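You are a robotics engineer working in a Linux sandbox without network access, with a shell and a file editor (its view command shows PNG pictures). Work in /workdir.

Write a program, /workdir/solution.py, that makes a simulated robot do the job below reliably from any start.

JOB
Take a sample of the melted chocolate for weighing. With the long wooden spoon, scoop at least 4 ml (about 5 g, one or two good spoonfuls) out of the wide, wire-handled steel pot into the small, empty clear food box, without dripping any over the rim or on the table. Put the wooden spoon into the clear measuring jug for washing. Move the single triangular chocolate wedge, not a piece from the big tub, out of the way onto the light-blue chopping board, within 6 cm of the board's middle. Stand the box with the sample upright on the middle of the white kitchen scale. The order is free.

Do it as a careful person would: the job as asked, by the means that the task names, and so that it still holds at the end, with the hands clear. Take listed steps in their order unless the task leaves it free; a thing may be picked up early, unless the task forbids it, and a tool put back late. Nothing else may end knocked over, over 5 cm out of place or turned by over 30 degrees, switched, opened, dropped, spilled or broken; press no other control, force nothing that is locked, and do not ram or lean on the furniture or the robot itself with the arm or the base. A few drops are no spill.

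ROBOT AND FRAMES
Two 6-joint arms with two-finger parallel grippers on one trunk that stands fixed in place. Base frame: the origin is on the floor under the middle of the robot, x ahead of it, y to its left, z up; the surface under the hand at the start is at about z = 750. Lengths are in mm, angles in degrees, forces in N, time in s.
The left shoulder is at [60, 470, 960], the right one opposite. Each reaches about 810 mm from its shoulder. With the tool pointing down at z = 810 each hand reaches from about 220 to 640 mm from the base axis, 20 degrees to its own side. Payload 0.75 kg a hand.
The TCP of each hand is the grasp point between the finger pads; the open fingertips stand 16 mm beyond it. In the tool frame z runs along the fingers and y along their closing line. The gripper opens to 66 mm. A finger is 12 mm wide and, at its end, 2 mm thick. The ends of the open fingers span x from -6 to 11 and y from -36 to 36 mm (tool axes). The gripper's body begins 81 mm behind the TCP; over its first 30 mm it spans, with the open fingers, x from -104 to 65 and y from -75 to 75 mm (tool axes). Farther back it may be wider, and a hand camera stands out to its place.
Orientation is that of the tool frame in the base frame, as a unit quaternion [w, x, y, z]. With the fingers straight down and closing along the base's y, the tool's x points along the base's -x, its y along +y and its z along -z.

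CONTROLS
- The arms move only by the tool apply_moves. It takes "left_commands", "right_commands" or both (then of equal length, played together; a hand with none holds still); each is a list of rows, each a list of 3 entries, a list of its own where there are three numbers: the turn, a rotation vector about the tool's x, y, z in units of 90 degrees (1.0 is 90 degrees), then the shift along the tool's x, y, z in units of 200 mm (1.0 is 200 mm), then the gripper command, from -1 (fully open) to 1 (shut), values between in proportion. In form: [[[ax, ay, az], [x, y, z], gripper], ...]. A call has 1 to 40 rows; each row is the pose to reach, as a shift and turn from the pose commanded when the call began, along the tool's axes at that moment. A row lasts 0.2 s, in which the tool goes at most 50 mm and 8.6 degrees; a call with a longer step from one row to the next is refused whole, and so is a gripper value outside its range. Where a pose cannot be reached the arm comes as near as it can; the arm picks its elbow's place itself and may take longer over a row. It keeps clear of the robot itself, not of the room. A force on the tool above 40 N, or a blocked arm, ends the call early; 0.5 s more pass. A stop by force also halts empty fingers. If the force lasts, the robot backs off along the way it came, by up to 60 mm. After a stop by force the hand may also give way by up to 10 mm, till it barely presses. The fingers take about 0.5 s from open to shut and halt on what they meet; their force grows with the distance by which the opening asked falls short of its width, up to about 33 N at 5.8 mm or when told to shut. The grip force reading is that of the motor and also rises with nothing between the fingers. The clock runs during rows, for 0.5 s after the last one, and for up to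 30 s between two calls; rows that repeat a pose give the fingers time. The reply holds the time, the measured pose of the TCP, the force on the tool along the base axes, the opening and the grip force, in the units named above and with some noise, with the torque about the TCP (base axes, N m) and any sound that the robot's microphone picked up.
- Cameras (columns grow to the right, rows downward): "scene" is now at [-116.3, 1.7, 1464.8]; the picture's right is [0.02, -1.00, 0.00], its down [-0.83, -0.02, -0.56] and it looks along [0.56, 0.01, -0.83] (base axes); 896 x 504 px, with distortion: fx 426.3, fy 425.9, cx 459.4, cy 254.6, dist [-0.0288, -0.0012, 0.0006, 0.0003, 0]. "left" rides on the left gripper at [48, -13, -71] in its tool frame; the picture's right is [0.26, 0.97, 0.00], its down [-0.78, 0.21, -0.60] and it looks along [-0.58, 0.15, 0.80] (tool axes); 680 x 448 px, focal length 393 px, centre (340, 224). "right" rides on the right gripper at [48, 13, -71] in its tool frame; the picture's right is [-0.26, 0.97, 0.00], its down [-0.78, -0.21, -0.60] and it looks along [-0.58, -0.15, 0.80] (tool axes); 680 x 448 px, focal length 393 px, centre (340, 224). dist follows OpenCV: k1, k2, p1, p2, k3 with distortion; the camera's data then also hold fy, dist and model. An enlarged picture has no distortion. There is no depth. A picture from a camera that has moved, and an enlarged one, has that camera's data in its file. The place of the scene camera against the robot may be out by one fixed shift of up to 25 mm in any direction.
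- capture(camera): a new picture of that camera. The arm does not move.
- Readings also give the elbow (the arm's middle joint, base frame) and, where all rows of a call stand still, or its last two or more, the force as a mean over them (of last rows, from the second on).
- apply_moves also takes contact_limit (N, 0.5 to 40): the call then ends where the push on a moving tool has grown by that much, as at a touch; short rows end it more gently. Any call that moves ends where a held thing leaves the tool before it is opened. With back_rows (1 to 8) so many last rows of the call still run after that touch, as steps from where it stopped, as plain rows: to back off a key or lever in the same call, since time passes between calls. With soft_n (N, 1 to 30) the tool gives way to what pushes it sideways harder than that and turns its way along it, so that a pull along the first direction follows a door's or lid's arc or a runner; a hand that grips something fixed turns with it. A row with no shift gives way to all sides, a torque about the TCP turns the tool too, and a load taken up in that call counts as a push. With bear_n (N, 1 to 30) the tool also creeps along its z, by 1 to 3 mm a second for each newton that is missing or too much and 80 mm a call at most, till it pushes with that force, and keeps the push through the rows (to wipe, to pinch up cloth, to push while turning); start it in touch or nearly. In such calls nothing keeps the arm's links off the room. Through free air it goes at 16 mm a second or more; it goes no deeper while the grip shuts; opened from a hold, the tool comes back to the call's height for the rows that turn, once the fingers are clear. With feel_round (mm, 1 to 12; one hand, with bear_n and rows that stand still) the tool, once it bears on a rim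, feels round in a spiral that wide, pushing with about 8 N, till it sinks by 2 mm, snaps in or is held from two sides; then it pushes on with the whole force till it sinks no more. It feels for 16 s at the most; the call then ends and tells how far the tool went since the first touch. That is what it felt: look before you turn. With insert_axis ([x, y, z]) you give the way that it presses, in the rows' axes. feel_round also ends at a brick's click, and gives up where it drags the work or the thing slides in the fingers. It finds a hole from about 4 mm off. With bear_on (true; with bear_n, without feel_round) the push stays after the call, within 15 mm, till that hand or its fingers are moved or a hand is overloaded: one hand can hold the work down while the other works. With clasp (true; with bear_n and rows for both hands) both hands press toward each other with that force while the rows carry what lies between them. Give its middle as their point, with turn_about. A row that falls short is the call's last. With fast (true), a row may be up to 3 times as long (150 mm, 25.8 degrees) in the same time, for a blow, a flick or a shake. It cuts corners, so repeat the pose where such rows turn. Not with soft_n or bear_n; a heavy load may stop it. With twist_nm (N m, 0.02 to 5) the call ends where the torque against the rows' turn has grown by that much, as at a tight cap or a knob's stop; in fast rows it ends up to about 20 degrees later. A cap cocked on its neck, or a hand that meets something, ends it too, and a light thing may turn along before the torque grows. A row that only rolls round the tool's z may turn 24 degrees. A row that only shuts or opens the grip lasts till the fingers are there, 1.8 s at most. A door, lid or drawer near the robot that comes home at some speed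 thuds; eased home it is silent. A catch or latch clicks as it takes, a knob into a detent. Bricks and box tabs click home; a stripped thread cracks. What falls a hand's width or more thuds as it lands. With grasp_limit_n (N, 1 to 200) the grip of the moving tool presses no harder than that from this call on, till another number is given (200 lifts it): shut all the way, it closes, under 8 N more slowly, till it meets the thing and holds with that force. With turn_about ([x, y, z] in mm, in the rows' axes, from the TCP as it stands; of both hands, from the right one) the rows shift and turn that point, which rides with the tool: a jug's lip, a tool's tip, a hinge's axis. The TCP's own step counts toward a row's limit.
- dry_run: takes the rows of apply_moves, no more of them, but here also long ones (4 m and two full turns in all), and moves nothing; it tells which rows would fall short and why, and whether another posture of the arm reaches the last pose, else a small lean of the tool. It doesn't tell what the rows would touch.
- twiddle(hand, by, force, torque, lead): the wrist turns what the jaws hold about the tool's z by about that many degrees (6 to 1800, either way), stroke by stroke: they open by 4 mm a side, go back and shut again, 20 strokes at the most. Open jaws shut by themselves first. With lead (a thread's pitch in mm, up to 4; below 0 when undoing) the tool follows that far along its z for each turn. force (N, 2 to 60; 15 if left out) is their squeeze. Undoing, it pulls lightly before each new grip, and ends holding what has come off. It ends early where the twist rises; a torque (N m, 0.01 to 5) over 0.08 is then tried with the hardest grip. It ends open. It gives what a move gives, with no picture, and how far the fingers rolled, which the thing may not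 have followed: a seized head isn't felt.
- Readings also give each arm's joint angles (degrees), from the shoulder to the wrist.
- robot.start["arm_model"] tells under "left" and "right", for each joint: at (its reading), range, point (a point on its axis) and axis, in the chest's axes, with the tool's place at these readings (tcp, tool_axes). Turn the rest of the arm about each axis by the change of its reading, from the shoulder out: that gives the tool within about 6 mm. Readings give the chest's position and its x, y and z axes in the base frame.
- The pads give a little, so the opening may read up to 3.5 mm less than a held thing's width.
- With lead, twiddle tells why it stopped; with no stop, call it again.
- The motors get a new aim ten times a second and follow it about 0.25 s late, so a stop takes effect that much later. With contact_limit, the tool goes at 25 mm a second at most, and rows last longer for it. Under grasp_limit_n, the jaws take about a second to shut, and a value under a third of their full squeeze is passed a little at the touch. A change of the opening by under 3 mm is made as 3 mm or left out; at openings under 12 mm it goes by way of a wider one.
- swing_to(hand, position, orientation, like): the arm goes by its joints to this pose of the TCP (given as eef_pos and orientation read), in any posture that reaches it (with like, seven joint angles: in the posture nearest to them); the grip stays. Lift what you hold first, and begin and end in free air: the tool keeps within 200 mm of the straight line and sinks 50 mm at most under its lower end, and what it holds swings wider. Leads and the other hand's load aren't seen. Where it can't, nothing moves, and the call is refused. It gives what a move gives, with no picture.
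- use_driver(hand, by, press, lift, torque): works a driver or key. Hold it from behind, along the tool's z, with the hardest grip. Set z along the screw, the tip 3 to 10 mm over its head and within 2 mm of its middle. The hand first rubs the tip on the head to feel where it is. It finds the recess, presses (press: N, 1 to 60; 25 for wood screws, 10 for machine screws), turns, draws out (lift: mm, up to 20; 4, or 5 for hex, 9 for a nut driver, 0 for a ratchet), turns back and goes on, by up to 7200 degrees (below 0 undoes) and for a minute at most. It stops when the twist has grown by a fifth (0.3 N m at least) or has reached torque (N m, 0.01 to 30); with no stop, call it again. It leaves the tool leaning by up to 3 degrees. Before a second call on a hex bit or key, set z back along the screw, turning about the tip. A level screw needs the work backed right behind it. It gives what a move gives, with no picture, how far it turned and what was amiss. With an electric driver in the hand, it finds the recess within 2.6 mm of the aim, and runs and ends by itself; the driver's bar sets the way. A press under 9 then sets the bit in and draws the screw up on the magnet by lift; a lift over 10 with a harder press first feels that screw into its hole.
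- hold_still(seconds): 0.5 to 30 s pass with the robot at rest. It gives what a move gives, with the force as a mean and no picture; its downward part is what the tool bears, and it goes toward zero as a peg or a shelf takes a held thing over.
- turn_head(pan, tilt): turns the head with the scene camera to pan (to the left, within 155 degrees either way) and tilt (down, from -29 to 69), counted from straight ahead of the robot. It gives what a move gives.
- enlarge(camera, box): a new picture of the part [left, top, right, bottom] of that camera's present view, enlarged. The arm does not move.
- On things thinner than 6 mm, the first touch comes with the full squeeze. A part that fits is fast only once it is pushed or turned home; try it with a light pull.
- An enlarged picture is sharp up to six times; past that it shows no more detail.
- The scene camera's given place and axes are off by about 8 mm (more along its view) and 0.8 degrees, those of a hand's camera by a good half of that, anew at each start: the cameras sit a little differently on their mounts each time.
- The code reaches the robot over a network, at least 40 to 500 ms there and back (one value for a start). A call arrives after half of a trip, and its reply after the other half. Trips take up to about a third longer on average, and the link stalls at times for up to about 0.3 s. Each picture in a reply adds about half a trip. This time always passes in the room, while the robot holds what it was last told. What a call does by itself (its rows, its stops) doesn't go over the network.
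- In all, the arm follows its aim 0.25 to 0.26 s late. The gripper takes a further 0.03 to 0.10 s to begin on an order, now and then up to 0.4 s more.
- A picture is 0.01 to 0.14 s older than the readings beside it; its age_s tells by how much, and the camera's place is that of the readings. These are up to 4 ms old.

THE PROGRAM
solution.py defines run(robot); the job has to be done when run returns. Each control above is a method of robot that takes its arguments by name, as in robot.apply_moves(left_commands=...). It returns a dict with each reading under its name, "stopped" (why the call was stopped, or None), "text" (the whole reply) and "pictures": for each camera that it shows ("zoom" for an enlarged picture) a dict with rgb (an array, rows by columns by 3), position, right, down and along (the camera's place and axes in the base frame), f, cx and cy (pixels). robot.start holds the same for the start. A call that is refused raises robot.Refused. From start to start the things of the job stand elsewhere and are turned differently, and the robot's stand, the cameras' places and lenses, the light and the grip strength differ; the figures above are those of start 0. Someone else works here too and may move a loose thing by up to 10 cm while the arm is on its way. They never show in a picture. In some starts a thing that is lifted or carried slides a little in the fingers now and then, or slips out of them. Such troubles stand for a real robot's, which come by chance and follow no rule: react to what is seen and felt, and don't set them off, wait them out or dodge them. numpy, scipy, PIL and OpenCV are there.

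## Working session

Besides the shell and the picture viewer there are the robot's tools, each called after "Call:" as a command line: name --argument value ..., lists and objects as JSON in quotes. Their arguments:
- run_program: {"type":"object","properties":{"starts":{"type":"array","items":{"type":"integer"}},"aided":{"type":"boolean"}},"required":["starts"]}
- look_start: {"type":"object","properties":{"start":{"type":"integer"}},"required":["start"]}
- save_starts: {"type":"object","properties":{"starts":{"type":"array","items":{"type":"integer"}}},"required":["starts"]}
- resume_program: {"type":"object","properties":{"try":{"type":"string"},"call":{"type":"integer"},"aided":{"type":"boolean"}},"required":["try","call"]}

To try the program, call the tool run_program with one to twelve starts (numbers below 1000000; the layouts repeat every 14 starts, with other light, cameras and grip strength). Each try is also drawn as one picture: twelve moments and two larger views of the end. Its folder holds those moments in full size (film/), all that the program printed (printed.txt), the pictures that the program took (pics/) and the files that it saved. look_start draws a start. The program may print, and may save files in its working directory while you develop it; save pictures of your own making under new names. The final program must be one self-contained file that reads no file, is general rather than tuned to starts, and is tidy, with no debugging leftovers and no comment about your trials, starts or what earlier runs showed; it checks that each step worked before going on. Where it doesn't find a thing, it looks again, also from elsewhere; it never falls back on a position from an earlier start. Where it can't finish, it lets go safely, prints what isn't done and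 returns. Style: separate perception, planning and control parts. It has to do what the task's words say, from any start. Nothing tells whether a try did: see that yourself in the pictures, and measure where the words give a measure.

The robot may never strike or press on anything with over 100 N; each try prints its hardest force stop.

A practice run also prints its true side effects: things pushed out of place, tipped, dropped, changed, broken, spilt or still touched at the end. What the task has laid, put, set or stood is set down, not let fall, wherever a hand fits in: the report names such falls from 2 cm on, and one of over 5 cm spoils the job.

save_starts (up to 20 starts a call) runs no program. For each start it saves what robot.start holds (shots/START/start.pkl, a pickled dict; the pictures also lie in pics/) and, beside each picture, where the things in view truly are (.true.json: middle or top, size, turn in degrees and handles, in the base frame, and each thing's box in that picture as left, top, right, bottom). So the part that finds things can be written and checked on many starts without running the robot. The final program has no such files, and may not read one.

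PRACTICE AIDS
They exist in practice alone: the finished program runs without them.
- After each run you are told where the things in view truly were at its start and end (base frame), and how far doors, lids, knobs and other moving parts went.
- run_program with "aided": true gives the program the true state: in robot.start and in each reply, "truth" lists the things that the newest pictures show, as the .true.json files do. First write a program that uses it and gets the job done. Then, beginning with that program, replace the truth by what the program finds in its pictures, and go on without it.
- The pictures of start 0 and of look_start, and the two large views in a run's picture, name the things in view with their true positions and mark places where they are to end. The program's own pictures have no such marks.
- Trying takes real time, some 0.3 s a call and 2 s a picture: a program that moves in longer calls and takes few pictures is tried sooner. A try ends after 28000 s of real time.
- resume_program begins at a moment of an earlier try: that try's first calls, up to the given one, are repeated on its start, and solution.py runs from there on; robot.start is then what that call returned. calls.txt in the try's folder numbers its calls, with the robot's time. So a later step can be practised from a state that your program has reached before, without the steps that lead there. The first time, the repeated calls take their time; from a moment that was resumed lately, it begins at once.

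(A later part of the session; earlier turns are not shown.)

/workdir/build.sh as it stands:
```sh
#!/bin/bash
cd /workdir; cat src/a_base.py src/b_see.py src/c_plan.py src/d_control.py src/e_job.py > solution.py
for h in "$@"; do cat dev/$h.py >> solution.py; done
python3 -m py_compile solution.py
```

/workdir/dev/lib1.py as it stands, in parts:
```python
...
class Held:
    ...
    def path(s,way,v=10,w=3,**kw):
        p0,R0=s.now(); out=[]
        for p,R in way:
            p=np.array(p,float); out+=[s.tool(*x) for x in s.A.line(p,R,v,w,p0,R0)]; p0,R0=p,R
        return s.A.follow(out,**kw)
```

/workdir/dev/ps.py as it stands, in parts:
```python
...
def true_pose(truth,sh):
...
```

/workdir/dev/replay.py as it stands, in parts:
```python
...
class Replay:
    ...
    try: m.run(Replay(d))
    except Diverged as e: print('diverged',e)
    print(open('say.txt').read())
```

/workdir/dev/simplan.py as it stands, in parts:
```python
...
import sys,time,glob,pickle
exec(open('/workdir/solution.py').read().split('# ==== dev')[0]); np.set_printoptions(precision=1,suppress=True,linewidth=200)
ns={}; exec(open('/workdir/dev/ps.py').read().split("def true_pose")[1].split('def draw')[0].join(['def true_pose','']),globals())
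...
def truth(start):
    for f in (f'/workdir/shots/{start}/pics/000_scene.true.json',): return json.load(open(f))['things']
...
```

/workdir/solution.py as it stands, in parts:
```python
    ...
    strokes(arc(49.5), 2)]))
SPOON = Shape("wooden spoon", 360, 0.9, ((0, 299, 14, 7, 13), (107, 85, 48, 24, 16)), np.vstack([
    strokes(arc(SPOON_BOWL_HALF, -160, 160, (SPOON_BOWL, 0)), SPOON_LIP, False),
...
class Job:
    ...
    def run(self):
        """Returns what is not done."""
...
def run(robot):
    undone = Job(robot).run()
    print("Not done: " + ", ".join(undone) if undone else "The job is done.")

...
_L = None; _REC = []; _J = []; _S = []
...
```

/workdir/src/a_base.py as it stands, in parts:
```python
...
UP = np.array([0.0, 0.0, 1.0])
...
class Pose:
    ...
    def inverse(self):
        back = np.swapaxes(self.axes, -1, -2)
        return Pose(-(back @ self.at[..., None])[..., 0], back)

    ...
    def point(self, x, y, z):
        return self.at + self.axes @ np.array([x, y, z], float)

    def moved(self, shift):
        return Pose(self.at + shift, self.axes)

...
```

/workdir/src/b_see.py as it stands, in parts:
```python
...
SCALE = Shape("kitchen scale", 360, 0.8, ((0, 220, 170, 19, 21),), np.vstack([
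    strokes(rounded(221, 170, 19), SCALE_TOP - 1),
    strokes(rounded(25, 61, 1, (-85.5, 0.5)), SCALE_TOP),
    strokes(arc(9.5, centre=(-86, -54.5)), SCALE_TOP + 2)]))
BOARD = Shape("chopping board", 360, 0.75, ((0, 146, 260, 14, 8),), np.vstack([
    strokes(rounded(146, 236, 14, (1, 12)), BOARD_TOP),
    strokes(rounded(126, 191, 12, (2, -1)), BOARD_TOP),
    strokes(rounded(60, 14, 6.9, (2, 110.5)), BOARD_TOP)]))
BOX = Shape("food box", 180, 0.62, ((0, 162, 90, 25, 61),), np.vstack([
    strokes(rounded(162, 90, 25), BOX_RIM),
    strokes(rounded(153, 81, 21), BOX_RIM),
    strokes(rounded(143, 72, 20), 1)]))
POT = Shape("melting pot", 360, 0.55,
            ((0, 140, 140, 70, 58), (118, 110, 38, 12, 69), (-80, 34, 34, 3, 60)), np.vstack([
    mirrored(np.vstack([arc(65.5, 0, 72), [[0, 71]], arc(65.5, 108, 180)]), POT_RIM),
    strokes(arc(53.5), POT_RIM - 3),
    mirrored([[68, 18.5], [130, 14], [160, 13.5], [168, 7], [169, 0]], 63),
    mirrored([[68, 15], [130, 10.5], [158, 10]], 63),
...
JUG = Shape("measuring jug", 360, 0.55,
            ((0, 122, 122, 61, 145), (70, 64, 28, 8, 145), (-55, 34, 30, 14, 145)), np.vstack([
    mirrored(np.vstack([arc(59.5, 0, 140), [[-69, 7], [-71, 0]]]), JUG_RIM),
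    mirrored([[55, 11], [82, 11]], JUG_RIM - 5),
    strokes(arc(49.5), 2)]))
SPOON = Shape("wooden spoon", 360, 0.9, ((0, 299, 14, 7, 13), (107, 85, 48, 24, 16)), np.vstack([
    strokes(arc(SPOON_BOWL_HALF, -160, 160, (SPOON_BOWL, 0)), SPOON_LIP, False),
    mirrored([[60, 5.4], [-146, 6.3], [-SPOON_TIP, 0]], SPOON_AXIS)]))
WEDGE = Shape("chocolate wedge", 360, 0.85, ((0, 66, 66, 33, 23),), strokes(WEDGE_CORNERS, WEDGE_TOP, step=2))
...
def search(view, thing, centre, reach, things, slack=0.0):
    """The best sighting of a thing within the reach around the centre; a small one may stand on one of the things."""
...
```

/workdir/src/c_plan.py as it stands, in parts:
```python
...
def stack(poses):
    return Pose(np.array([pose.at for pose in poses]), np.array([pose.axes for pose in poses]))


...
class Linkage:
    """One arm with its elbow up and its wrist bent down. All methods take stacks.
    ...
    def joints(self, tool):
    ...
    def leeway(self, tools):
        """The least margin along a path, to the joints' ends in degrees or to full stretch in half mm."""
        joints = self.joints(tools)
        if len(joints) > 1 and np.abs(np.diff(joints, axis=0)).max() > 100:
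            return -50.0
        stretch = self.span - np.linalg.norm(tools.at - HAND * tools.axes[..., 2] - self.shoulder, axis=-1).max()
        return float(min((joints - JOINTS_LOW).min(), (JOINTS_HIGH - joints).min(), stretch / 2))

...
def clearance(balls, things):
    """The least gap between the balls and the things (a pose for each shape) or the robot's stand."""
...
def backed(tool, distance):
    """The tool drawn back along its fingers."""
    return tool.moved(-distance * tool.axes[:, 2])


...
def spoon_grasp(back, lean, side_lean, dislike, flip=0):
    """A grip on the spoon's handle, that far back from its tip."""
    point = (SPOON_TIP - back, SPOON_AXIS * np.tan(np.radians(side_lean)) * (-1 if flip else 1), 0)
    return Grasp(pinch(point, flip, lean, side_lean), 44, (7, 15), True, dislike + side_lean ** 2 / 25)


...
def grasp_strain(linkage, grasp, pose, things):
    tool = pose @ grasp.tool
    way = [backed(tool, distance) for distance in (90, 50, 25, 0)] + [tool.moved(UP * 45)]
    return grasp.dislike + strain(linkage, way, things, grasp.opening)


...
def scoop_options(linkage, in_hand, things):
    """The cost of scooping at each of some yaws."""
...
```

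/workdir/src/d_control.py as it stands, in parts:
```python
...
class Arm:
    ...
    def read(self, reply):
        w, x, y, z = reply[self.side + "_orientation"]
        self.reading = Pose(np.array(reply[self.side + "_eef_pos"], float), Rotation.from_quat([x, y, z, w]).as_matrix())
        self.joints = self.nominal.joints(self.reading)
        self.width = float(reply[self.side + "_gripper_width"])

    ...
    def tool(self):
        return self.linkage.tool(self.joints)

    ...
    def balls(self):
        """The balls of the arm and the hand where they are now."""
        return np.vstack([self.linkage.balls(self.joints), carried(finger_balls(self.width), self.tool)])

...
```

```bash
cd /workdir; sed -n 22,38p runs/021_start14/log.txt | cut -c1-330; echo; grep -n -A9 bear_n runs/019_start15/log.txt | cut -c1-200 | tail -12
```

```text
43 71.4 apply_moves right rows 3 {} p [300.4, -227.4, 793.7] F [0.2, 2.3, 7.1] w 43.9 0.0  | 
44 72.8 apply_moves right rows 4 {} p [304.7, -231.2, 774.9] F [0.7, 2.1, 5.9] w 43.9 0.1  | 
45 74.4 apply_moves right rows 4 {} p [304.8, -232.0, 774.0] F [-2.1, -1.5, 5.1] w 24.0 0.0  | 
46 76.2 apply_moves right rows 6 {'bear_n': 3} p [305.8, -233.3, 770.2] F [-4.6, -0.5, 15.1] w 23.4 0.1  | 
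47 77.9 apply_moves right rows 6 {'bear_n': 3} p [305.7, -233.4, 770.2] F [-3.6, -0.9, 12.5] w 23.6 0.1  | 
48 78.7 apply_moves right rows 1 {} p [305.6, -233.6, 770.3] F [-0.4, -0.8, 1.9] w 24.0 0.0  | 
49 79.5 apply_moves right rows 1 {} p [304.9, -234.4, 770.2] F [-1.5, -0.2, -3.9] w 24.0 0.0  | 
50 80.3 apply_moves right rows 1 {} p [305.0, -234.6, 770.2] F [2.5, 5.0, -3.8] w 24.0 0.0  | 
51 81.0 apply_moves right rows 1 {} p [304.5, -235.5, 770.4] F [1.4, 3.1, -5.7] w 24.0 0.0  | 
52 81.8 apply_moves right rows 1 {} p [304.0, -236.5, 770.5] F [2.7, 4.0, -7.7] w 24.0 0.1  | 
53 82.6 apply_moves right rows 1 {} p [303.7, -237.0, 770.6] F [2.9, 5.4, -8.9] w 24.0 0.1  | 
54 83.4 apply_moves right rows 1 {} p [303.3, -237.5, 771.6] F [4.7, 8.3, -10.4] w 24.0 0.0  | 
55 84.9 apply_moves right rows 4 {} p [303.3, -237.7, 772.2] F [2.0, 4.8, -2.8] w 11.2 30.1  | 
56 88.2 apply_moves right rows 13 {} p [299.8, -236.6, 928.3] F [3.3, 4.4, -7.5] w 11.2 29.9  | 
57 89.0 swing_to right rows 0 {} p [299.8, -235.5, 927.5] F [-3.9, -4.6, 2.5] w 11.2 29.6  | 
58 92.1 apply_moves right rows 12 {} p [291.6, -192.9, 894.0] F [-7.4, -9.2, 1.7] w 10.9 30.3  | 
61 97.7 apply_moves right rows 16 {} p [329.4, -145.5, 964.1] F [-12.4, -15.3, -2.8] w 11.2 30.0  | 

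25:45 76.9 apply_moves right rows 6 {'bear_n': 3} p [361.2, -178.5, 771.2] F [-1.1, 0.4, 5.4] w 24.1 0.0  | 
26:46 78.7 apply_moves right rows 6 {'bear_n': 3} p [361.6, -178.1, 770.9] F [-3.6, -1.9, 9.9] w 23.4 0.1  | 
27-47 79.5 apply_moves right rows 1 {} p [361.6, -178.4, 771.0] F [1.7, 5.3, 1.9] w 24.1 0.0  | 
28-48 80.3 apply_moves right rows 1 {} p [361.5, -178.6, 771.1] F [0.4, 3.2, -2.3] w 24.5 1.3  | 
29-49 81.2 apply_moves right rows 1 {} p [360.5, -180.1, 771.0] F [2.5, 3.4, -3.9] w 24.1 0.4  | 
30-50 82.0 apply_moves right rows 1 {} p [359.9, -180.6, 771.2] F [3.4, 6.3, -5.5] w 24.1 0.2  | 
31-51 82.8 apply_moves right rows 1 {} p [359.5, -181.4, 771.1] F [3.6, 5.1, -5.0] w 24.1 0.0  | 
32-52 83.5 apply_moves right rows 1 {} p [359.1, -182.4, 771.3] F [4.4, 6.8, -7.2] w 24.1 0.0  | 
33-53 84.3 apply_moves right rows 1 {} p [359.2, -183.1, 771.3] F [1.9, 5.0, -7.8] w 24.1 0.0  | 
34-54 85.2 apply_moves right rows 1 {} p [358.8, -184.0, 771.3] F [5.6, 7.2, -9.7] w 24.1 0.1  | 
35-55 86.0 apply_moves right rows 1 {} p [358.4, -184.4, 772.7] F [4.9, 5.9, -9.5] w 24.1 0.0  | 
```

```bash
cd /workdir; for d in 010_start0 011_start0 011_start3 011_start9 011_start2 014_start14 013_start14; do echo "== $d"; ls runs/$d | tr '\n' ' '; echo; cut -c1-210 runs/$d/printed.txt | head -24; done | cut -c1-210 | head -150
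```

```text
== 010_start0
calls.txt film film.png pics printed.txt solution.py 
dict_keys(['stopped', 'text', 'time_s', 'left_eef_pos', 'left_orientation', 'left_force', 'left_mean force', 'left_wrist_torque', 'left_gripper_width', 'left_finger_force', 'left_joint angles', 'left_elbow', 'r
 right t 46.2 des [ 295.  -179.2  843.1] err [-0.5  3.7  9.2] rot [ 1.7 -0.7  0.3] F [9.0, 10.2, -7.3] w 11.1 32.8 q [ 57.3   5.1 135.3 -48.6  14.7  67.4] bias [ 0.1 -0.8  0.1 -0.3 -0.3  0.3] []
 right t 49.4 des [221.9 -58.6 844.4] err [1.9 2.6 7.9] rot [ 0.8 -0.7 -0.3] F [-2.4, -14.0, 1.0] w 11.1 33.3 q [ 75.4  15.8 118.3 -41.1  24.2  65.9] bias [ 0.1 -1.1 -0.1 -0.6 -0.   0.7] []
over truth [268.   3. 832.] [226. -38. 841.] 45.0 10 [797.0, 867.0] pred [268.4  -9.4 847. ] yaw 44.7 pitch -6.0
 right t 52.6 des [234.2 -46.3 933.5] err [-2.8  1.4  4.9] rot [ 1.1 -0.3  0.7] F [-7.2, -14.7, -2.2] w 11.1 33.0 q [67.4 24.7 78.8  1.6 80.2 21.6] bias [ 0.3 -1.6  0.2 -0.5 -0.4  0.5] []
30 truth [268.  -2. 878.] [236. -33. 917.] 44.0 42 [772.0, 985.0] pred [264.6  -7.8 897.1] yaw 46.0 pitch 29.0
30b truth [269.  -2. 879.] [236. -33. 917.] 44.0 42 [771.0, 986.0] pred [264.6  -7.8 897.1] yaw 46.0 pitch 29.0
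 right t 60.9 des [273.   -7.5 979.1] err [-12.3 -31.   -7. ] rot [ 1.5 -0.7  1.4] F [-0.1, 0.5, 3.5] w 11.1 32.4 q [ 62.   50.8  30.8   9.  125.6  19. ] bias [ 0.2 -2.2  0.7 -0.3 -1.   0.1] []
55 truth [278. -14. 893.] [258. -33. 946.] 43.0 64 [755.0, 1031.0] pred [278.5 -16.4 913.9] yaw 47.2 pitch 53.4
55b truth [278. -16. 890.] [257. -34. 943.] 43.0 64 [751.0, 1029.0] pred [278.5 -16.4 913.9] yaw 47.2 pitch 53.4
55c truth [278. -16. 888.] [258. -34. 941.] 43.0 64 [749.0, 1027.0] pred [278.5 -16.4 913.9] yaw 47.2 pitch 53.4
55d truth [278. -16. 887.] [258. -34. 940.] 43.0 64 [749.0, 1026.0] pred [278.5 -16.4 913.9] yaw 47.2 pitch 53.4
 right t 103.4 des [211.2 -69.3 858. ] err [ 1.5 -1.7 -4.9] rot [-1.2 -0.4 -1. ] F [1.6, 2.3, 3.5] w 11.1 32.9 q [ 75.5  14.7 117.2 -28.   30.7  53.7] bias [ 0.4 -1.7  0.5 -1.  -0.4  1.1] []
back truth [259. -14. 829.] [217. -54. 840.] 44.0 14 [786.0, 871.0] pred [257.2 -25.8 840.5] yaw 44.0 pitch 0.5
 right t 107.1 des [ 211.2 -169.3  888. ] err [0.3 0.3 0.7] rot [ 0.1 -0.2 -0.3] F [2.8, 12.9, -6.3] w 11.1 33.3 q [ 69.8  -5.5 136.  -23.3  28.6  44. ] bias [ 0.4 -1.7  0.5 -1.3 -0.3  1.5] []
back truth [ 258. -112.  861.] [ 216. -152.  876.] 44.0 16 [812.0, 910.0] pred [ 255.5 -123.   876.9] yaw 44.7 pitch -0.2
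== 011_start0
calls.txt data.pkl film film.png pics printed.txt solution.py 
left [256.2 200.6 933.3] [ 0.3 -0.5 -0.8] [ 51.3 -16.3 139.7  10.9  23.8 -31.8]
 left t 5.3 des [256.2 200.6 933.3] err [-2.5  0.2  0.5] rot [0.2 0.3 0.2] F [0.7, -1.5, 7.6] w 66.0 0.0 q [ 51.8 -16.6 139.7   9.9  24.3 -30.3] bias [ 0.3 -0.2  0.  -0.5  0.2  0.8] []
 right t 10.7 des [ 325. -230.  830.] err [-1.1 -1.2  0.1] rot [-0.1  0.1 -0.1] F [0.5, 1.1, 5.9] w 33.0 0.1 q [ 50.7  10.4 128.7 -30.1  31.8  75.3] bias [ 0.  -0.1  0.1  0.   0.1  0.1] []
 right t 13.3 des [ 321. -230.  779.] err [-0.1  0.4  0.2] rot [-0.2  0.1  0.2] F [1.2, 1.1, 6.5] w 33.0 0.1 q [ 51.3  19.  130.  -41.3  23.8  88.1] bias [ 0.  -0.1  0.   0.2  0.2 -0.2] []
grip 33.0 0.1 [-4.1, -1.8, 6.7] [ 320.7 -230.7  769.5]
grip 33.3 1.2 [-6.5, -4.3, 9.5] [ 321.4 -230.8  767.9]
grip 10.8 32.8 [-3.9, -3.3, 7.1] [ 321.4 -231.   767.7]
table dc [0. 0. 0.] dyaw -0.0 pitch 0.0 true 0.0 1 [749.0, 766.0] w 10.8
lift right t 23.7 des [ 321.4 -231.   937.7] err [3.1 3.9 2.1] rot [-0.1  0.1  0.3] F [0.5, 2.5, -8.7] w 10.8 33.0 q [ 50.8  -2.6 119.2 -18.9  52.6  60.2] bias [ 0.   0.3 -0.6  0.4  0.4 -0.6] []
lift dc [ 6.  -1.2  2. ] dyaw -0.3 pitch 0.1 true -1.0 3 [919.0, 946.0] w 10.8
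 right t 27.9 des [ 324.9 -204.2  935.7] err [ 3.4 -1.7  1.7] rot [ 0.2 -0.  -0.5] F [-8.4, -8.2, -0.3] w 10.8 33.1 q [ 44.6  -3.2 120.4  -0.1  43.2  -0.3] bias [-0.3  0.2 -0.7  0.5  0.5 -0.8] []
high dc [10.3  4.5  3.1] dyaw -1.5 pitch -0.2 true -2.9 5 [914.0, 947.0] w 10.8
 right t 30.4 des [ 324.9 -204.2  870.7] err [-0.6 -1.9  0.5] rot [-0.3  0.2 -0.1] F [-0.2, 0.3, 6.6] w 10.8 32.6 q [ 45.1   4.  126.5  -0.6  30.4   0.3] bias [-0.3  0.1 -0.7  0.5  0.8 -0.8] []
pot0 dc [8.5 4.6 2.8] dyaw -0.9 pitch 0.4 true -1.0 5 [849.0, 879.0] w 10.8
 right t 33.1 des [ 327.7 -201.4  895. ] err [0.1 1.4 0.3] rot [-0.   0.1 -0. ] F [-8.0, -9.7, -0.7] w 10.8 33.3 q [ 45.4   6.5 115.4  -0.3  48.7   0.2] bias [-0.3  0.2 -0.9  0.5  0.9 -0.8] []
pot10 dc [9.8 5.1 0.8] dyaw -1.0 pitch 10.1 true 7.7 9 [849.0, 907.0] w 10.8
 right t 35.1 des [ 334.7 -194.4  918.1] err [ 0.6  0.7 -0.3] rot [-0.2 -0.2 -0.1] F [-11.1, -8.6, -1.5] w 10.8 33.1 q [ 45.3  11.7 102.8  -0.4  66.1   0.2] bias [-0.3  0.3 -1.   0.5  0.9 -0.8] []
pot20 dc [10.9  4.6 -2. ] dyaw -1.8 pitch 20.0 true 17.5 18 [835.0, 944.0] w 10.8
 right t 37.0 des [ 345.7 -183.4  939. ] err [ 1.9  0.7 -2. ] rot [-0.3 -0.3 -0.4] F [-10.0, -10.6, -2.6] w 10.8 32.8 q [45.2 19.6 87.7 -0.4 83.2  0.3] bias [-0.3  0.5 -1.1  0.5  0.8 -0.8] []
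pot30 dc [10.9  4.4 -5.3] dyaw -1.4 pitch 30.0 true 28.0 28 [821.0, 977.0] w 10.8
 right t 39.8 des [ 334.7 -194.4  918.1] err [ 0.2 -1.1 -3.8] rot [-0.7  0.5 -0.2] F [11.2, 12.7, -2.2] w 10.8 32.9 q [ 45.1  12.2 102.8  -0.3  66.4   0. ] bias [-0.3  0.9 -1.2  0.5  0.9 -0.8] []
pot20 dc [10.5  3.7 -2.9] dyaw -1.7 pitch 20.8 true 18.6 19 [829.0, 941.0] w 10.8
 right t 41.7 des [ 327.7 -201.4  895. ] err [-0.7 -1.5  0.4] rot [ 0.1  0.  -0.1] F [10.6, 10.0, -4.0] w 10.8 32.4 q [ 45.1   6.  116.1  -0.1  48.4  -0.1] bias [-0.3  0.7 -1.   0.5  0.9 -0.8] []
pot10 dc [9.5 5.  0.5] dyaw -0.9 pitch 9.9 true 7.7 9 [849.0, 907.0] w 10.8
== 011_start3
calls.txt data.pkl film film.png pics printed.txt solution.py 
left [260.3 202.4 935.1] [ 0.3 -0.5 -0.8] [ 51.6 -16.9 140.3   7.   22.  -25.4]
 left t 5.2 des [260.3 202.4 935.1] err [-3.3 -1.3 -1.6] rot [0.1 0.4 0. ] F [1.4, -1.7, 6.6] w 65.9 0.0 q [ 52.3 -16.7 140.4   6.4  22.1 -24.2] bias [ 0.4  0.1  0.1 -0.3  0.   0.6] []
 right t 10.7 des [ 325. -230.  830.] err [-0.3 -2.1 -0.2] rot [-0.4  0.2 -0.3] F [2.5, 2.2, 5.3] w 33.0 0.1 q [ 50.6  10.6 128.4 -30.1  32.2  75.2] bias [ 0.  -0.   0.   0.1  0.2 -0. ] []
 right t 13.0 des [ 321. -230.  779.] err [-1.6 -0.5 -1.1] rot [ 0.   0.1 -0.1] F [2.3, 3.5, 5.3] w 33.0 0.0 q [ 51.4  19.1 130.4 -42.   23.4  89.3] bias [ 0.   0.   0.1 -0.1  0.2  0.3] []
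grip 33.0 0.2 [-3.3, -1.2, 6.1] [ 318.9 -231.6  767.9]
grip 32.5 0.1 [-4.0, -4.0, 6.1] [ 319.2 -231.6  767.1]
grip 10.6 32.7 [-0.7, -0.8, 6.8] [ 320.5 -230.8  767. ]
table dc [-0.6 13.   0. ] dyaw 0.0 pitch 0.0 true 0.0 5 [748.0, 768.0] w 10.6
lift right t 22.6 des [ 320.5 -230.8  937. ] err [1.3 3.2 0.9] rot [-0.1  0.1  0.5] F [0.0, 0.7, -10.2] w 10.6 32.8 q [ 51.3  -3.  120.2 -19.7  51.7  61. ] bias [ 0.   0.3 -0.3  0.   0.3 -0. ] []
lift dc [4.1 7.4 2.2] dyaw -1.5 pitch 0.1 true 0.0 6 [918.0, 945.0] w 10.6
 right t 26.2 des [ 348.7 -211.   935. ] err [ 3.3 -1.1  1.9] rot [ 0.5 -0.1  0. ] F [-10.7, -7.4, -1.8] w 10.6 32.9 q [ 41.6  -1.2 118.4  -0.4  42.4   1.3] bias [-0.4  0.2 -0.4  0.4  0.3 -0.6] []
high dc [0.7 8.4 0.8] dyaw -1.0 pitch -0.4 true 0.0 7 [916.0, 943.0] w 10.6
 right t 28.5 des [ 348.7 -211.   870. ] err [-1.3 -1.3 -0.7] rot [-0.   0.2  0.1] F [2.6, 0.5, 5.3] w 10.6 32.9 q [ 42.2   6.  124.6  -1.3  29.7   2.6] bias [-0.4  0.2 -0.2  0.6  0.3 -0.8] []
pot0 dc [-1.6  9.6 -0.1] dyaw -1.1 pitch 0.2 true 0.0 7 [848.0, 873.0] w 10.6
 right t 30.5 des [ 351.4 -208.3  894.7] err [ 1.9 -0.7 -0.4] rot [-0.2 -0.4 -0.2] F [-9.3, -9.7, -1.1] w 10.6 33.3 q [ 42.6   8.3 113.4  -2.4  48.2   3.5] bias [-0.4  0.2 -0.3  0.6  0.2 -0.8] []
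pot10 dc [0.8 8.2 0.2] dyaw -1.7 pitch 9.9 true 9.6 13 [842.0, 912.0] w 10.6
 right t 32.2 des [ 358.4 -201.3  918.2] err [-0.   0.9  0.1] rot [0.1 0.  0.1] F [-10.7, -10.8, -2.9] w 10.6 32.9 q [ 42.9  13.4 100.3  -1.8  66.4   2.6] bias [-0.4  0.3 -0.3  0.6  0.2 -0.8] []
pot20 dc [ 1.7  6.  -1.5] dyaw -2.1 pitch 20.0 true 19.6 21 [831.0, 951.0] w 10.6
 right t 33.9 des [ 369.4 -190.3  939.5] err [ 0.9 -1.4 -0. ] rot [-0.5 -0.5  0.2] F [-11.7, -11.6, -3.4] w 10.6 32.9 q [43.2 21.  85.  -2.8 84.1  2.6] bias [-0.4  0.3 -0.3  0.6  0.2 -0.8] []
pot30 dc [ 2.2  5.3 -2.3] dyaw -2.8 pitch 30.1 true 30.2 31 [821.0, 988.0] w 10.6
 right t 35.9 des [ 358.4 -201.3  918.2] err [ 1.  -1.3 -1.7] rot [-0.7  0.1 -0.4] F [12.2, 13.1, -1.8] w 10.6 33.4 q [ 42.9  13.7 100.1  -2.3  66.7   3.2] bias [-0.4  0.5 -0.4  0.4  0.3 -0.8] []
pot20 dc [ 1.5  5.8 -1.3] dyaw -2.5 pitch 20.5 true 19.6 22 [827.0, 950.0] w 10.6
 right t 37.6 des [ 351.4 -208.3  894.7] err [-0.1 -0.4  1. ] rot [-0.1  0.1 -0.2] F [10.8, 11.7, -3.1] w 10.6 32.5 q [ 42.6   8.1 113.3  -1.7  48.8   3.1] bias [-0.4  0.4 -0.5  0.4  0.5 -0.8] []
pot10 dc [ 1.   7.9 -0.9] dyaw -1.8 pitch 10.1 true 10.6 12 [842.0, 913.0] w 10.6
== 011_start9
calls.txt data.pkl film film.png pics printed.txt solution.py 
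left [268.3 208.7 934.8] [ 0.4 -0.4 -0.8] [ 52.7 -16.8 140.2  -5.6  22.2  -7. ]
 left t 5.9 des [268.3 208.7 934.8] err [-0.7  1.  -0.1] rot [ 0.4  0.4 -0.2] F [1.8, -0.3, 8.7] w 66.0 0.2 q [ 52.6 -16.8 140.   -4.8  22.9  -8. ] bias [ 0.  -0.  -0.1  0.4  0.4 -0.5] []
 right t 12.1 des [ 375. -180.  830.] err [-0.6 -2.7 -1.4] rot [-0.3  0.3 -0.1] F [0.6, 0.6, 5.4] w 32.8 0.1 q [ 49.4  20.3 112.6 -25.5  37.1  68.5] bias [ 0.   0.   0.1  0.1  0.1 -0.1] []
 right t 15.4 des [ 371. -180.  779.] err [-0.8  0.4 -1.2] rot [ 0.  -0.1 -0.2] F [2.7, 2.1, 6.0] w 32.8 0.0 q [ 50.3  27.2 114.1 -32.5  29.5  77.7] bias [ 0.   0.1  0.2 -0.2 -0.   0.4] []
grip 33.6 1.4 [-12.0, -8.9, 15.0] [ 368.4 -180.8  768.3]
grip 33.6 1.9 [-8.9, -7.2, 12.9] [ 368.4 -180.7  768.3]
grip 10.8 26.6 [-7.2, -7.1, 7.7] [ 370.2 -182.   767.5]
table dc [ -0.6 -13.    0. ] dyaw 0.0 pitch 0.0 true 1.0 1 [749.0, 767.0] w 10.8
lift right t 27.7 des [ 370.2 -182.   937.5] err [ 1.2  5.4 -0.8] rot [-0.3  0.5  0.8] F [0.7, 2.2, -9.1] w 10.8 26.9 q [ 50.3   9.7 103.9 -18.3  55.7  58.1] bias [ 0.   0.6 -0.5  0.1  0.3 -0.2] []
lift dc [  1.5 -12.1   2.3] dyaw 1.2 pitch 0.5 true 1.0 1 [921.0, 938.0] w 10.8
 right t 32.9 des [ 402.  -191.7  935.5] err [4.4 0.3 1. ] rot [-0.1  0.1 -0.4] F [-11.6, -7.4, -1.8] w 10.8 26.6 q [ 37.2   8.8 105.4   4.8  46.7 -15.3] bias [-0.1  0.9 -1.  -0.   0.6 -0. ] []
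high dc [16.2 -4.1  7.1] dyaw -0.6 pitch 0.1 true -2.9 5 [916.0, 952.0] w 10.8
 right t 36.1 des [ 402.  -191.7  870.5] err [-0.6 -0.8  0.9] rot [-0.   0.1  0.1] F [0.3, 1.5, 5.8] w 10.8 26.7 q [ 37.5  14.2 111.9   6.3  34.8 -17.5] bias [-0.1  0.8 -1.   0.   0.7 -0.1] []
pot0 dc [17.6 -5.3  6.1] dyaw -1.1 pitch 0.1 true -2.9 5 [850.0, 886.0] w 10.8
 right t 40.5 des [ 404.8 -188.9  895.1] err [1.7 1.2 0.9] rot [ 0.  -0.3 -0.2] F [-11.1, -9.0, -0.9] w 10.8 26.8 q [ 38.3  17.2  99.8   2.4  53.3 -13. ] bias [-0.1  0.8 -1.1 -0.1  0.6  0.1] []
pot10 dc [15.9 -2.3  4.9] dyaw 0.2 pitch 9.8 true 6.7 7 [857.0, 908.0] w 10.8
 right t 43.2 des [ 411.8 -181.9  918.4] err [ 2.   0.4 -0.7] rot [ 0.1 -0.3  0.1] F [-11.9, -9.6, -2.0] w 10.8 27.1 q [ 38.8  23.1  85.4   0.9  71.7 -11.7] bias [-0.1  0.9 -1.2 -0.2  0.5  0. ] []
pot20 dc [14.5 -0.9  1.2] dyaw 1.0 pitch 19.7 true 17.5 17 [843.0, 944.0] w 10.8
 right t 46.0 des [ 422.8 -170.8  939.5] err [ 1.5  0.8 -0.9] rot [-0.2  0.1  0.1] F [-14.3, -12.4, -3.5] w 10.8 27.0 q [ 39.5  32.7  66.1  -0.   91.9 -10.6] bias [-0.1  1.2 -1.6 -0.2  0.7 -0. ] []
pot30 dc [13.9 -0.6 -1.2] dyaw 1.9 pitch 30.2 true 28.0 27 [829.0, 979.0] w 10.8
 right t 50.2 des [ 411.8 -181.9  918.4] err [-1.4 -2.3 -4.9] rot [-0.4  1.1 -0.1] F [14.1, 11.8, -2.3] w 10.8 27.1 q [ 38.6  23.5  85.7   1.5  72.5 -11.9] bias [-0.3  1.5 -1.5 -0.   0.9 -0.2] []
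pot20 dc [14.4 -0.9  1.2] dyaw 0.9 pitch 21.1 true 17.5 18 [835.0, 941.0] w 10.8
 right t 52.9 des [ 404.8 -188.9  895.1] err [-1.  -1.3 -1. ] rot [-0.   0.3 -0.3] F [12.6, 10.1, -2.3] w 10.8 27.0 q [ 38.1  17.  100.4   2.9  53.4 -13.3] bias [-0.3  1.4 -1.4  0.1  0.9 -0.2] []
pot10 dc [16.7 -2.7  4.1] dyaw 0.3 pitch 10.2 true 7.7 7 [854.0, 906.0] w 10.8
== 011_start2
calls.txt data.pkl film film.png pics printed.txt solution.py 
left [260.2 204.1 931.5] [ 0.3 -0.4 -0.8] [ 51.8 -15.8 139.    4.7  24.7 -22.7]
 left t 5.0 des [260.2 204.1 931.5] err [-1.1 -1.1 -1.9] rot [ 0.1  0.3 -0. ] F [2.6, -0.6, 7.8] w 65.9 0.0 q [ 52.  -15.4 139.1   5.   24.5 -22.6] bias [ 0.   0.2  0.   0.1 -0.1  0. ] []
 right t 10.0 des [ 325. -180.  830.] err [-3.1  0.2 -1.1] rot [-0.2  0.4 -0. ] F [1.4, 1.4, 5.3] w 32.9 0.1 q [ 56.2  16.2 119.5 -28.   36.7  77.6] bias [ 0.   0.   0.   0.2  0.2 -0. ] []
 right t 12.2 des [ 321. -180.  779.] err [-0.9  0.2 -1.3] rot [ 0.1 -0.   0.1] F [-0.1, -0.7, 6.1] w 32.9 0.1 q [ 56.5  23.7 121.2 -36.5  28.5  87.7] bias [ 0.   0.1  0.1  0.  -0.   0.2] []
grip 33.3 0.8 [-5.7, -6.8, 10.5] [ 319.6 -181.8  768.1]
grip 33.7 2.0 [-5.9, -6.4, 10.1] [ 319.6 -181.6  768. ]
grip 10.7 31.8 [-4.5, -6.5, 9.8] [ 320.5 -181.5  768.2]
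table dc [ -1.8 -23.4   0. ] dyaw -0.0 pitch -0.0 true 1.0 5 [748.0, 768.0] w 10.7
lift right t 21.5 des [ 320.5 -181.5  938.2] err [ 1.8  3.  -1.4] rot [-0.   0.3  0.2] F [1.8, 0.6, -10.2] w 10.4 32.0 q [ 56.2   4.2 111.5 -20.   55.   65.7] bias [ 0.   0.5 -0.3  0.3  0.  -0.1] []
lift dc [ -6.6 -20.6  -1.3] dyaw 0.8 pitch 0.3 true 1.9 5 [910.0, 940.0] w 10.4
 right t 25.9 des [ 336.8 -174.3  936.2] err [2.5 0.1 1.7] rot [-0.1  0.2 -0.1] F [-9.8, -9.6, -1.2] w 10.4 32.1 q [ 45.3   2.1 114.    3.9  44.4 -11.4] bias [-0.2  0.6 -0.6  0.3  0.3 -0.3] []
high dc [  4.4 -18.1  -0.6] dyaw 2.1 pitch 0.2 true 1.9 1 [917.0, 938.0] w 10.4
 right t 28.1 des [ 336.8 -174.3  871.2] err [-0.6 -0.5  1.1] rot [-0.2  0.3  0.2] F [0.7, 1.5, 7.0] w 10.4 31.9 q [ 45.5   8.6 120.1   5.2  32.1 -13.1] bias [-0.2  0.5 -0.7  0.5  0.7 -0.5] []
pot0 dc [  5.8 -18.6  -0.8] dyaw 1.8 pitch 0.4 true 1.9 1 [850.0, 872.0] w 10.4
 right t 29.9 des [ 339.7 -171.5  895.4] err [1.8 2.3 0.8] rot [ 0.1 -0.7  0.2] F [-8.8, -9.8, -0.5] w 10.4 31.9 q [ 45.8  11.2 108.9   2.9  49.7 -10.4] bias [-0.2  0.6 -0.9  0.2  0.5 -0.3] []
pot10 dc [  4.  -17.5   1.8] dyaw 2.8 pitch 9.4 true 10.6 10 [846.0, 915.0] w 10.4
 right t 31.4 des [ 346.7 -164.4  918.3] err [ 0.7 -0.6  0.3] rot [ 0.2 -0.2 -0.5] F [-10.9, -10.2, -3.0] w 10.4 31.8 q [45.4 16.2 96.   3.  67.8 -9.3] bias [-0.2  0.5 -0.7  0.2  0.3 -0.1] []
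pot20 dc [  3.4 -16.8   5.1] dyaw 3.5 pitch 19.7 true 21.6 20 [838.0, 958.0] w 10.4
 right t 33.0 des [ 357.7 -153.5  939. ] err [ 0.6  0.1 -0.8] rot [-0.3 -0.1 -0.2] F [-11.3, -12.5, -3.7] w 10.4 31.9 q [45.5 24.8 79.3  2.7 86.3 -8.5] bias [-0.2  0.6 -0.8  0.2  0.4 -0.1] []
pot30 dc [  2.4 -16.6   7.7] dyaw 5.4 pitch 30.1 true 32.4 31 [829.0, 997.0] w 10.4
 right t 34.8 des [ 346.7 -164.4  918.3] err [-1.5 -0.5 -5.3] rot [-0.5  0.7  0.1] F [12.3, 13.2, -2.7] w 10.4 32.7 q [45.6 17.1 95.9  3.1 68.2 -9.7] bias [-0.2  0.9 -0.8  0.2  0.4 -0.2] []
pot20 dc [  2.4 -16.8   5.5] dyaw 3.9 pitch 20.8 true 21.6 21 [830.0, 954.0] w 10.4
 right t 36.4 des [ 339.7 -171.5  895.4] err [-1.1 -0.3  0.5] rot [-0.2  0.3  0. ] F [12.1, 11.9, -3.3] w 10.4 31.5 q [ 45.6  11.  109.1   3.6  50.6 -10.7] bias [-0.2  0.9 -0.8  0.2  0.6 -0.2] []
pot10 dc [  4.  -17.7   2.7] dyaw 3.0 pitch 10.4 true 10.6 11 [844.0, 915.0] w 10.4
== 014_start14
calls.txt film film.png pics printed.txt rec.pkl solution.py 
[8 10s] find chocolate wedge [377.3 257.  768. ] 0 [381.0, 243.0, 779.0]
Traceback (most recent call last):
  File "solution.py", line 1272, in run
    try: _run(_L)
         ~~~~^^^^
  File "solution.py", line 1207, in run
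    job.move_wedge()
    ~~~~~~~~~~~~~~^^
  File "solution.py", line 1066, in move_wedge
    self.take(arm, WEDGE, lambda: easiest(wedge_grasps(), cost, "take the wedge"))
    ~~~~~~~~~^^^^^^^^^^^^^^^^^^^^^^^^^^^^^^^^^^^^^^^^^^^^^^^^^^^^^^^^^^^^^^^^^^^^^
  File "solution.py", line 1243, in g
    r = f(s, *a, **k); after(s, r, *a, **k); return r
  File "solution.py", line 1010, in take
    if self.approach(arm, thing, grasp):
       ~~~~~~~~~~~~~^^^^^^^^^^^^^^^^^^^
  File "solution.py", line 995, in approach
    arm.travel(tool.moved(UP * high + 25 * tool.axes[:, 0] * [1, 1, 0]), self.things)
    ~~~~~~~~~~^^^^^^^^^^^^^^^^^^^^^^^^^^^^^^^^^^^^^^^^^^^^^^^^^^^^^^^^^^^^^^^^^^^^^^^
  File "solution.py", line 825, in travel
    self.follow(free_way(self.linkage, self.tool, tool, things, self.width, self.load))
                ~~~~~~~~^^^^^^^^^^^^^^^^^^^^^^^^^^^^^^^^^^^^^^^^^^^^^^^^^^^^^^^^^^^^^^
  File "solution.py", line 606, in free_way
    return sum(way(easiest(lowest + np.arange(0, 200, 20.0), cost, "move the hand")), [])
== 013_start14
calls.txt film film.png pics printed.txt rec.pkl solution.py 
```

```bash
cd /workdir; for d in 011_start0 011_start3 011_start9 011_start2; do echo "== $d"; python3 - <<E
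import re
t=0
for l in open('runs/$d/printed.txt'):
    m=re.search(r' t ([\d.]+) ',l)
    if m: t=float(m.group(1))
    m=re.search(r'^(\S+) dc \[(.*?)\] dyaw (\S+) pitch (\S+) true (\S+) (\d+)',l)
    if m: print(f"{t:.0f}:{m.group(1)}[{float(m.group(5))-float(m.group(4)):.0f}]",end=' ')
print()
E
done
```

```text
== 011_start0
13:table[0] 24:lift[-1] 28:high[-3] 30:pot0[-1] 33:pot10[-2] 35:pot20[-2] 37:pot30[-2] 40:pot20[-2] 42:pot10[-2] 44:pot0[-2] 46:pot-8[-2] 50:box[-2] 55:roll[-0] 59:roll[4] 67:box[-2] 72:pot0[-2] 74:pot10[-2] 76:pot20[-2] 78:pot30[-1] 79:pot20[-2] 81:pot10[-3] 83:pot0[-2] 85:pot-8[-2] 89:box[-2] 94:roll[-0] 98:roll[0] 105:box[1] 
== 011_start3
13:table[0] 23:lift[-0] 26:high[0] 28:pot0[-0] 30:pot10[-0] 32:pot20[-0] 34:pot30[0] 36:pot20[-1] 38:pot10[0] 39:pot0[-0] 41:pot-8[-1] 45:box[-1] 50:roll[2] 54:roll[5] 60:box[5] 66:pot0[4] 68:pot10[5] 70:pot20[5] 71:pot30[5] 73:pot20[4] 75:pot10[5] 76:pot0[4] 78:pot-8[4] 82:box[5] 86:roll[1] 90:roll[-2] 97:box[11] 
== 011_start9
15:table[1] 28:lift[0] 33:high[-3] 36:pot0[-3] 40:pot10[-3] 43:pot20[-2] 46:pot30[-2] 50:pot20[-4] 53:pot10[-2] 55:pot0[1] 60:pot-8[1] 65:box[2] 72:roll[3] 76:roll[2] 86:box[10] 92:pot0[10] 95:pot10[12] 97:pot20[11] 100:pot30[11] 103:pot20[10] 106:pot10[11] 109:pot0[12] 111:pot-8[12] 116:box[12] 121:roll[11] 126:roll[5] 135:box[13] 
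== 011_start2
12:table[1] 22:lift[2] 26:high[2] 28:pot0[2] 30:pot10[1] 31:pot20[2] 33:pot30[2] 35:pot20[1] 36:pot10[0] 38:pot0[1] 40:pot-8[1] 43:box[2] 48:roll[-0] 51:roll[-2] 58:box[2] 63:pot0[0] 64:pot10[1] 66:pot20[2] 68:pot30[3] 69:pot20[1] 71:pot10[1] 72:pot0[1] 74:pot-8[1] 77:box[2] 82:roll[6] 85:roll[8] 92:box[3] 
```

```bash
cd /workdir; for d in 014_start16 015_start16 016_start16 017_start16; do echo "== $d"; ls runs/$d; grep -h -A4 -B2 "bear_n" runs/$d/log.txt 2>/dev/null | cut -c1-200 | head -16; tail -3 runs/$d/printed.txt | cut -c1-200; done
```

```text
== 014_start16
calls.txt
film
film.png
pics
printed.txt
rec.pkl
solution.py
    raise Trouble(f"the {self.side} arm was stopped: {reply['stopped']}")
<run_path>.Trouble: the right arm was stopped: stopped in row 1 (right hand): the force on the tool passed its limit at 48 N (the readings are from after the stop); the commanded pose is now the measu
[51 85s] end 134s real
== 015_start16
calls.txt
film
film.png
log.txt
pics
printed.txt
rec.pkl
solution.py
20 41.3 apply_moves right rows 1 {} p [316.0, -171.6, 784.9] F [5.8, 10.1, -8.2] w 44.1 0.0  | 
21 42.8 apply_moves right rows 4 {} p [314.3, -172.9, 768.9] F [-7.4, -3.5, 21.0] w 45.3 3.4  | 
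22 44.8 apply_moves right rows 6 {'bear_n': 3} p [313.9, -173.1, 768.8] F [-2.5, -1.5, 12.7] w 44.4 1.1  | 
23 45.9 apply_moves right rows 4 {} p [315.0, -179.4, 768.3] F [-0.8, 0.9, -1.1] w 24.9 0.0 stopped in row 1 (right hand): the force on the tool passed its limit at 42 N (the readings are from after t
    raise Trouble(f"the {self.side} arm was stopped: {reply['stopped']}")
<run_path>.Trouble: the right arm was stopped: stopped in row 1 (right hand): the force on the tool passed its limit at 42 N (the readings are from after the stop); the commanded pose is now the measu
[24 46s] end 66s real
== 016_start16
calls.txt
film
film.png
log.txt
pics
printed.txt
rec.pkl
solution.py
20 42.0 apply_moves right rows 3 {} p [307.8, -172.6, 771.7] F [-1.9, -0.4, 6.2] w 44.1 0.1  | 
21 43.8 apply_moves right rows 4 {} p [307.4, -173.5, 770.1] F [-3.2, -3.4, 4.1] w 21.9 0.0  | 
22 45.9 apply_moves right rows 6 {'bear_n': 3} p [307.4, -173.3, 768.9] F [-5.5, -5.5, 7.8] w 22.5 0.9  | 
23 46.8 apply_moves right rows 1 {} p [307.5, -173.5, 768.9] F [-1.8, -3.4, 2.5] w 21.9 0.0  | 
24 47.7 apply_moves right rows 1 {} p [307.5, -173.6, 768.9] F [0.8, -2.2, -1.4] w 21.9 0.0  | 
25 48.6 apply_moves right rows 1 {} p [307.4, -174.2, 768.9] F [1.9, -2.7, -2.5] w 21.9 0.1  | 
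26 49.6 apply_moves right rows 1 {} p [307.0, -174.6, 768.9] F [1.4, -0.2, -5.5] w 21.6 0.0  | 
[109 203s] jug1 tip err [-14.2  24.5  -4.3] yaw -45/-49 pitch 71.1/65.5 tilt 71 tip [ 400.1 -265.   903.9] q [ 21.8  13.8  75.2  39.9 106.4  66.9] w 10.8
[112 209s] jug2 tip err [1.5 1.4 0.1] yaw -51/-50 pitch 64.9/65.6 tilt 65 tip [ 427.6 -305.5  761.8] q [19.7 19.5 93.3 32.6 86.  52.7] w 10.8
[119 224s] end 512s real
== 017_start16
bel.pkl
calls.txt
film
film.png
log.txt
pics
printed.txt
say.txt
solution.py
23 47.6 apply_moves right rows 3 {} p [325.2, -171.0, 777.5] F [2.0, 1.6, 6.2] w 44.1 0.1  | 
24 49.4 apply_moves right rows 4 {} p [324.3, -171.0, 776.5] F [0.8, 3.3, 4.6] w 21.9 0.1  | 
25 51.3 apply_moves right rows 6 {'bear_n': 3} p [326.0, -172.4, 768.6] F [-0.2, 0.0, 7.4] w 21.9 0.0  | 
26 53.3 apply_moves right rows 6 {'bear_n': 3} p [326.1, -172.2, 768.5] F [-1.5, -0.6, 9.4] w 21.3 0.0  | 
27 54.2 apply_moves right rows 1 {} p [326.0, -172.3, 768.5] F [-0.9, 0.2, 3.3] w 21.9 0.1  | 
28 55.2 apply_moves right rows 1 {} p [326.0, -172.4, 768.6] F [2.0, 0.8, 0.5] w 21.9 0.1  | 
29 56.1 apply_moves right rows 1 {} p [325.9, -172.6, 768.7] F [-0.9, -1.1, -0.5] w 22.2 0.5  | 
30 57.1 apply_moves right rows 1 {} p [325.0, -173.4, 768.7] F [0.0, 1.3, -2.6] w 22.2 0.4  | 
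  File "solution.py", line 881, in follow
    raise Trouble(f"the {self.side} arm did not get to its place")
<run_path>.Trouble: the right arm did not get to its place
```

```bash
cd /workdir; ./build.sh hook; cat > /tmp/g.py <<'E'
exec(open('/workdir/dev/simplan.py').read().split("if __name__")[0])
L=Linkage('right')
for s in range(14):
    T=truth(s); th={sh:true_pose(T,sh) for sh in(SCALE,BOARD,BOX,POT,JUG,SPOON,WEDGE)}; sp=th.pop(SPOON); rows=[]
    for back in (160,176,192,208,224):
      for lean in (-8,0,8,16):
        for side in (-15,-10,-5,0,5,10):
            g=spoon_grasp(back,lean,side,0); tool=sp@g.tool
            way=stack([backed(tool,d) for d in (90,50,25,0)]+[tool.moved(UP*45)])
            room=clearance(L.balls(L.joints(way)),th); c=grasp_strain(L,g,sp,th)-g.dislike
            if c<60: rows.append((round(c),round(min(scoop_options(L,g.tool.inverse(),th).values())) if np.isfinite(min(scoop_options(L,g.tool.inverse(),th).values())) else 99,back,lean,side,round(room),round(L.leeway(way))))
    rows.sort(key=lambda r:r[0]+r[1]+abs(r[3])/2+abs(r[4])/2)
    print(s,'jug',sp.inverse().point(*th[JUG].at)[:2].round(),rows[:5])
E
python3 /tmp/g.py
```

```text
0 jug [ -19. -125.] [(2, 1, 224, 8, -10, 21, 31), (0, 1, 208, 8, -15, 24, 37), (1, 1, 224, 8, -15, 22, 37), (2, 0, 208, 16, -10, 21, 27), (1, 0, 192, 16, -15, 24, 34)]
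1 jug [  40. -100.] [(0, 0, 224, 16, 0, 29, 21), (2, 1, 208, 16, 0, 21, 21), (0, 1, 224, 16, -5, 39, 27), (0, 2, 208, 16, -5, 31, 28), (0, 3, 192, 16, -5, 25, 29)]
2 jug [  40. -100.] [(2, 0, 208, 16, 0, 21, 20), (0, 0, 192, 16, -5, 25, 27), (0, 0, 208, 16, -5, 25, 27), (3, 5, 224, 8, 0, 20, 24), (0, 0, 192, 16, -10, 33, 33)]
3 jug [  70. -119.] [(0, 2, 208, 8, 0, 39, 20), (0, 3, 192, 8, 0, 37, 21), (1, 2, 224, 8, 0, 23, 19), (0, 1, 192, 8, 5, 27, 15), (0, 0, 160, 16, 0, 31, 16)]
4 jug [  40. -100.] [(2, 0, 208, 16, 0, 21, 20), (0, 0, 192, 16, -5, 25, 27), (0, 0, 208, 16, -5, 25, 27), (3, 5, 224, 8, 0, 20, 24), (0, 0, 192, 16, -10, 33, 33)]
5 jug [  -0. -139.] [(0, 0, 224, 16, 0, 39, 25), (0, 1, 208, 16, 0, 28, 26), (0, 0, 224, 16, 5, 33, 18), (0, 1, 224, 16, -5, 38, 32), (0, 2, 208, 16, -5, 35, 32)]
6 jug [ 95. 167.] [(1, 0, 192, 16, -5, 23, 16), (0, 0, 160, 16, -10, 28, 23), (0, 0, 176, 16, -10, 25, 22), (3, 0, 176, 16, -5, 21, 17), (0, 5, 192, 8, -10, 29, 24)]
7 jug [103. 114.] [(0, 0, 160, 16, 0, 29, 23), (0, 0, 176, 16, 0, 29, 22), (0, 0, 192, 16, 0, 28, 22), (0, 0, 208, 16, 0, 25, 21), (0, 0, 224, 16, 0, 25, 21)]
8 jug [  10. -112.] [(0, 1, 224, 16, -10, 29, 34), (0, 2, 208, 16, -10, 28, 34), (0, 1, 208, 16, -15, 37, 36), (0, 1, 224, 16, -15, 39, 37), (5, 1, 224, 16, -5, 19, 27)]
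9 jug [  40. -100.] [(0, 0, 224, 16, 0, 29, 21), (2, 1, 208, 16, 0, 21, 21), (0, 1, 224, 16, -5, 33, 27), (0, 2, 208, 16, -5, 30, 28), (3, 0, 224, 16, 5, 21, 14)]
10 jug [  72. -112.] [(1, 2, 208, 16, 5, 25, 13), (0, 7, 208, 16, 0, 25, 20), (0, 3, 208, 16, -10, 24, 33), (0, 2, 192, 16, -15, 38, 38), (0, 5, 192, 16, -10, 39, 33)]
11 jug [ -36. -117.] [(10, 0, 208, 16, -15, 16, 39), (9, 10, 224, 8, -15, 16, 39), (20, 0, 192, 16, -15, 12, 38), (25, 1, 176, 16, -15, 10, 37), (30, 0, 224, 16, -10, 9, 33)]
12 jug [ 81. 152.] [(1, 0, 192, 16, 0, 23, 14), (2, 0, 176, 16, 0, 22, 14), (2, 0, 208, 16, 0, 24, 14), (1, 6, 208, 8, 0, 26, 16), (2, 5, 224, 8, 0, 27, 15)]
13 jug [  55. -116.] [(0, 0, 224, 16, 0, 40, 22), (0, 1, 208, 16, 0, 42, 22), (0, 2, 192, 16, 0, 35, 23), (0, 0, 208, 16, 5, 33, 15), (0, 4, 224, 8, 5, 33, 21)]
```

```bash
cd /workdir; mkdir -p data; cat > dev/mklooks.py <<'E'
"""usage: mklooks.py rundir ; replays the run's own program and saves every look at the held spoon"""
import sys,os,types,pickle,numpy as np
sys.path.insert(0,'/workdir/dev'); from replay import Replay,Diverged
d=os.path.abspath(sys.argv[1]); src=open(d+'/solution.py').read()
os.makedirs('/tmp/rp',exist_ok=True); os.chdir('/tmp/rp'); os.system('rm -f *')
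m=types.ModuleType('x'); sys.modules['x']=m; exec(compile(src,'solution.py','exec'),m.__dict__)
out=[]; cur=[]
hs=m.held_spoon
def held(view,*a,**k):
    for v in (view if isinstance(view,list) else [view]):
        if not any(v is w for w in cur): cur.append(v)
    return hs(view,*a,**k)
m.held_spoon=held
cls=m.Sampler if hasattr(m,'Sampler') else m.Job; la=cls.look_at_spoon
P=lambda p:(p.at,p.axes)
def look(s,*a,**k):
    arm=s.arm if hasattr(s,'arm') else s.right; cur.clear(); rec=dict(tool=P(arm.tool),before=P(arm.tool@arm.in_hand))
    try: return la(s,*a,**k)
    finally:
        rec.update(after=P(arm.tool@arm.in_hand),tool_after=P(arm.tool),truth=m._L.truth.get('wooden spoon'),n=m._L.n,
          views=[dict(rgb=v.rgb.astype(np.uint8),cam=P(v.camera),focal=v.focal,centre=v.centre,clear=np.packbits(v.clear>0.5)) for v in cur[-2:]])
        out.append(rec)
cls.look_at_spoon=look
try: m.run(Replay(d))
except Diverged as e: print('diverged',e)
except Exception as e: print('err',repr(e))
pickle.dump(out,open('/workdir/data/looks_'+os.path.basename(d)+'.pkl','wb')); print(d,len(out))
E
for r in 019_start15 021_start14 021_start25 023_start15; do timeout 250 python3 dev/mklooks.py runs/$r 2>&1 | tail -2; done; ls -la data
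```

```text
the right arm did not get to its place
/workdir/runs/019_start15 5
Not done: 4 ml of chocolate in the box, the spoon in the jug
/workdir/runs/021_start14 14
Not done: 4 ml of chocolate in the box, the spoon in the jug
/workdir/runs/021_start25 26
/workdir/runs/023_start15 8
total 122700
drwxr-xr-x  2 agent agent     4096 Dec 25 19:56 .
drwxr-xr-x 10 agent agent     4096 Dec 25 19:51 ..
-rw-r--r--  1 agent agent 11852063 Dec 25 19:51 looks_019_start15.pkl
-rw-r--r--  1 agent agent 33185366 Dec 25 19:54 looks_021_start14.pkl
-rw-r--r--  1 agent agent 61629770 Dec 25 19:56 looks_021_start25.pkl
-rw-r--r--  1 agent agent 18963164 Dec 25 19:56 looks_023_start15.pkl
```

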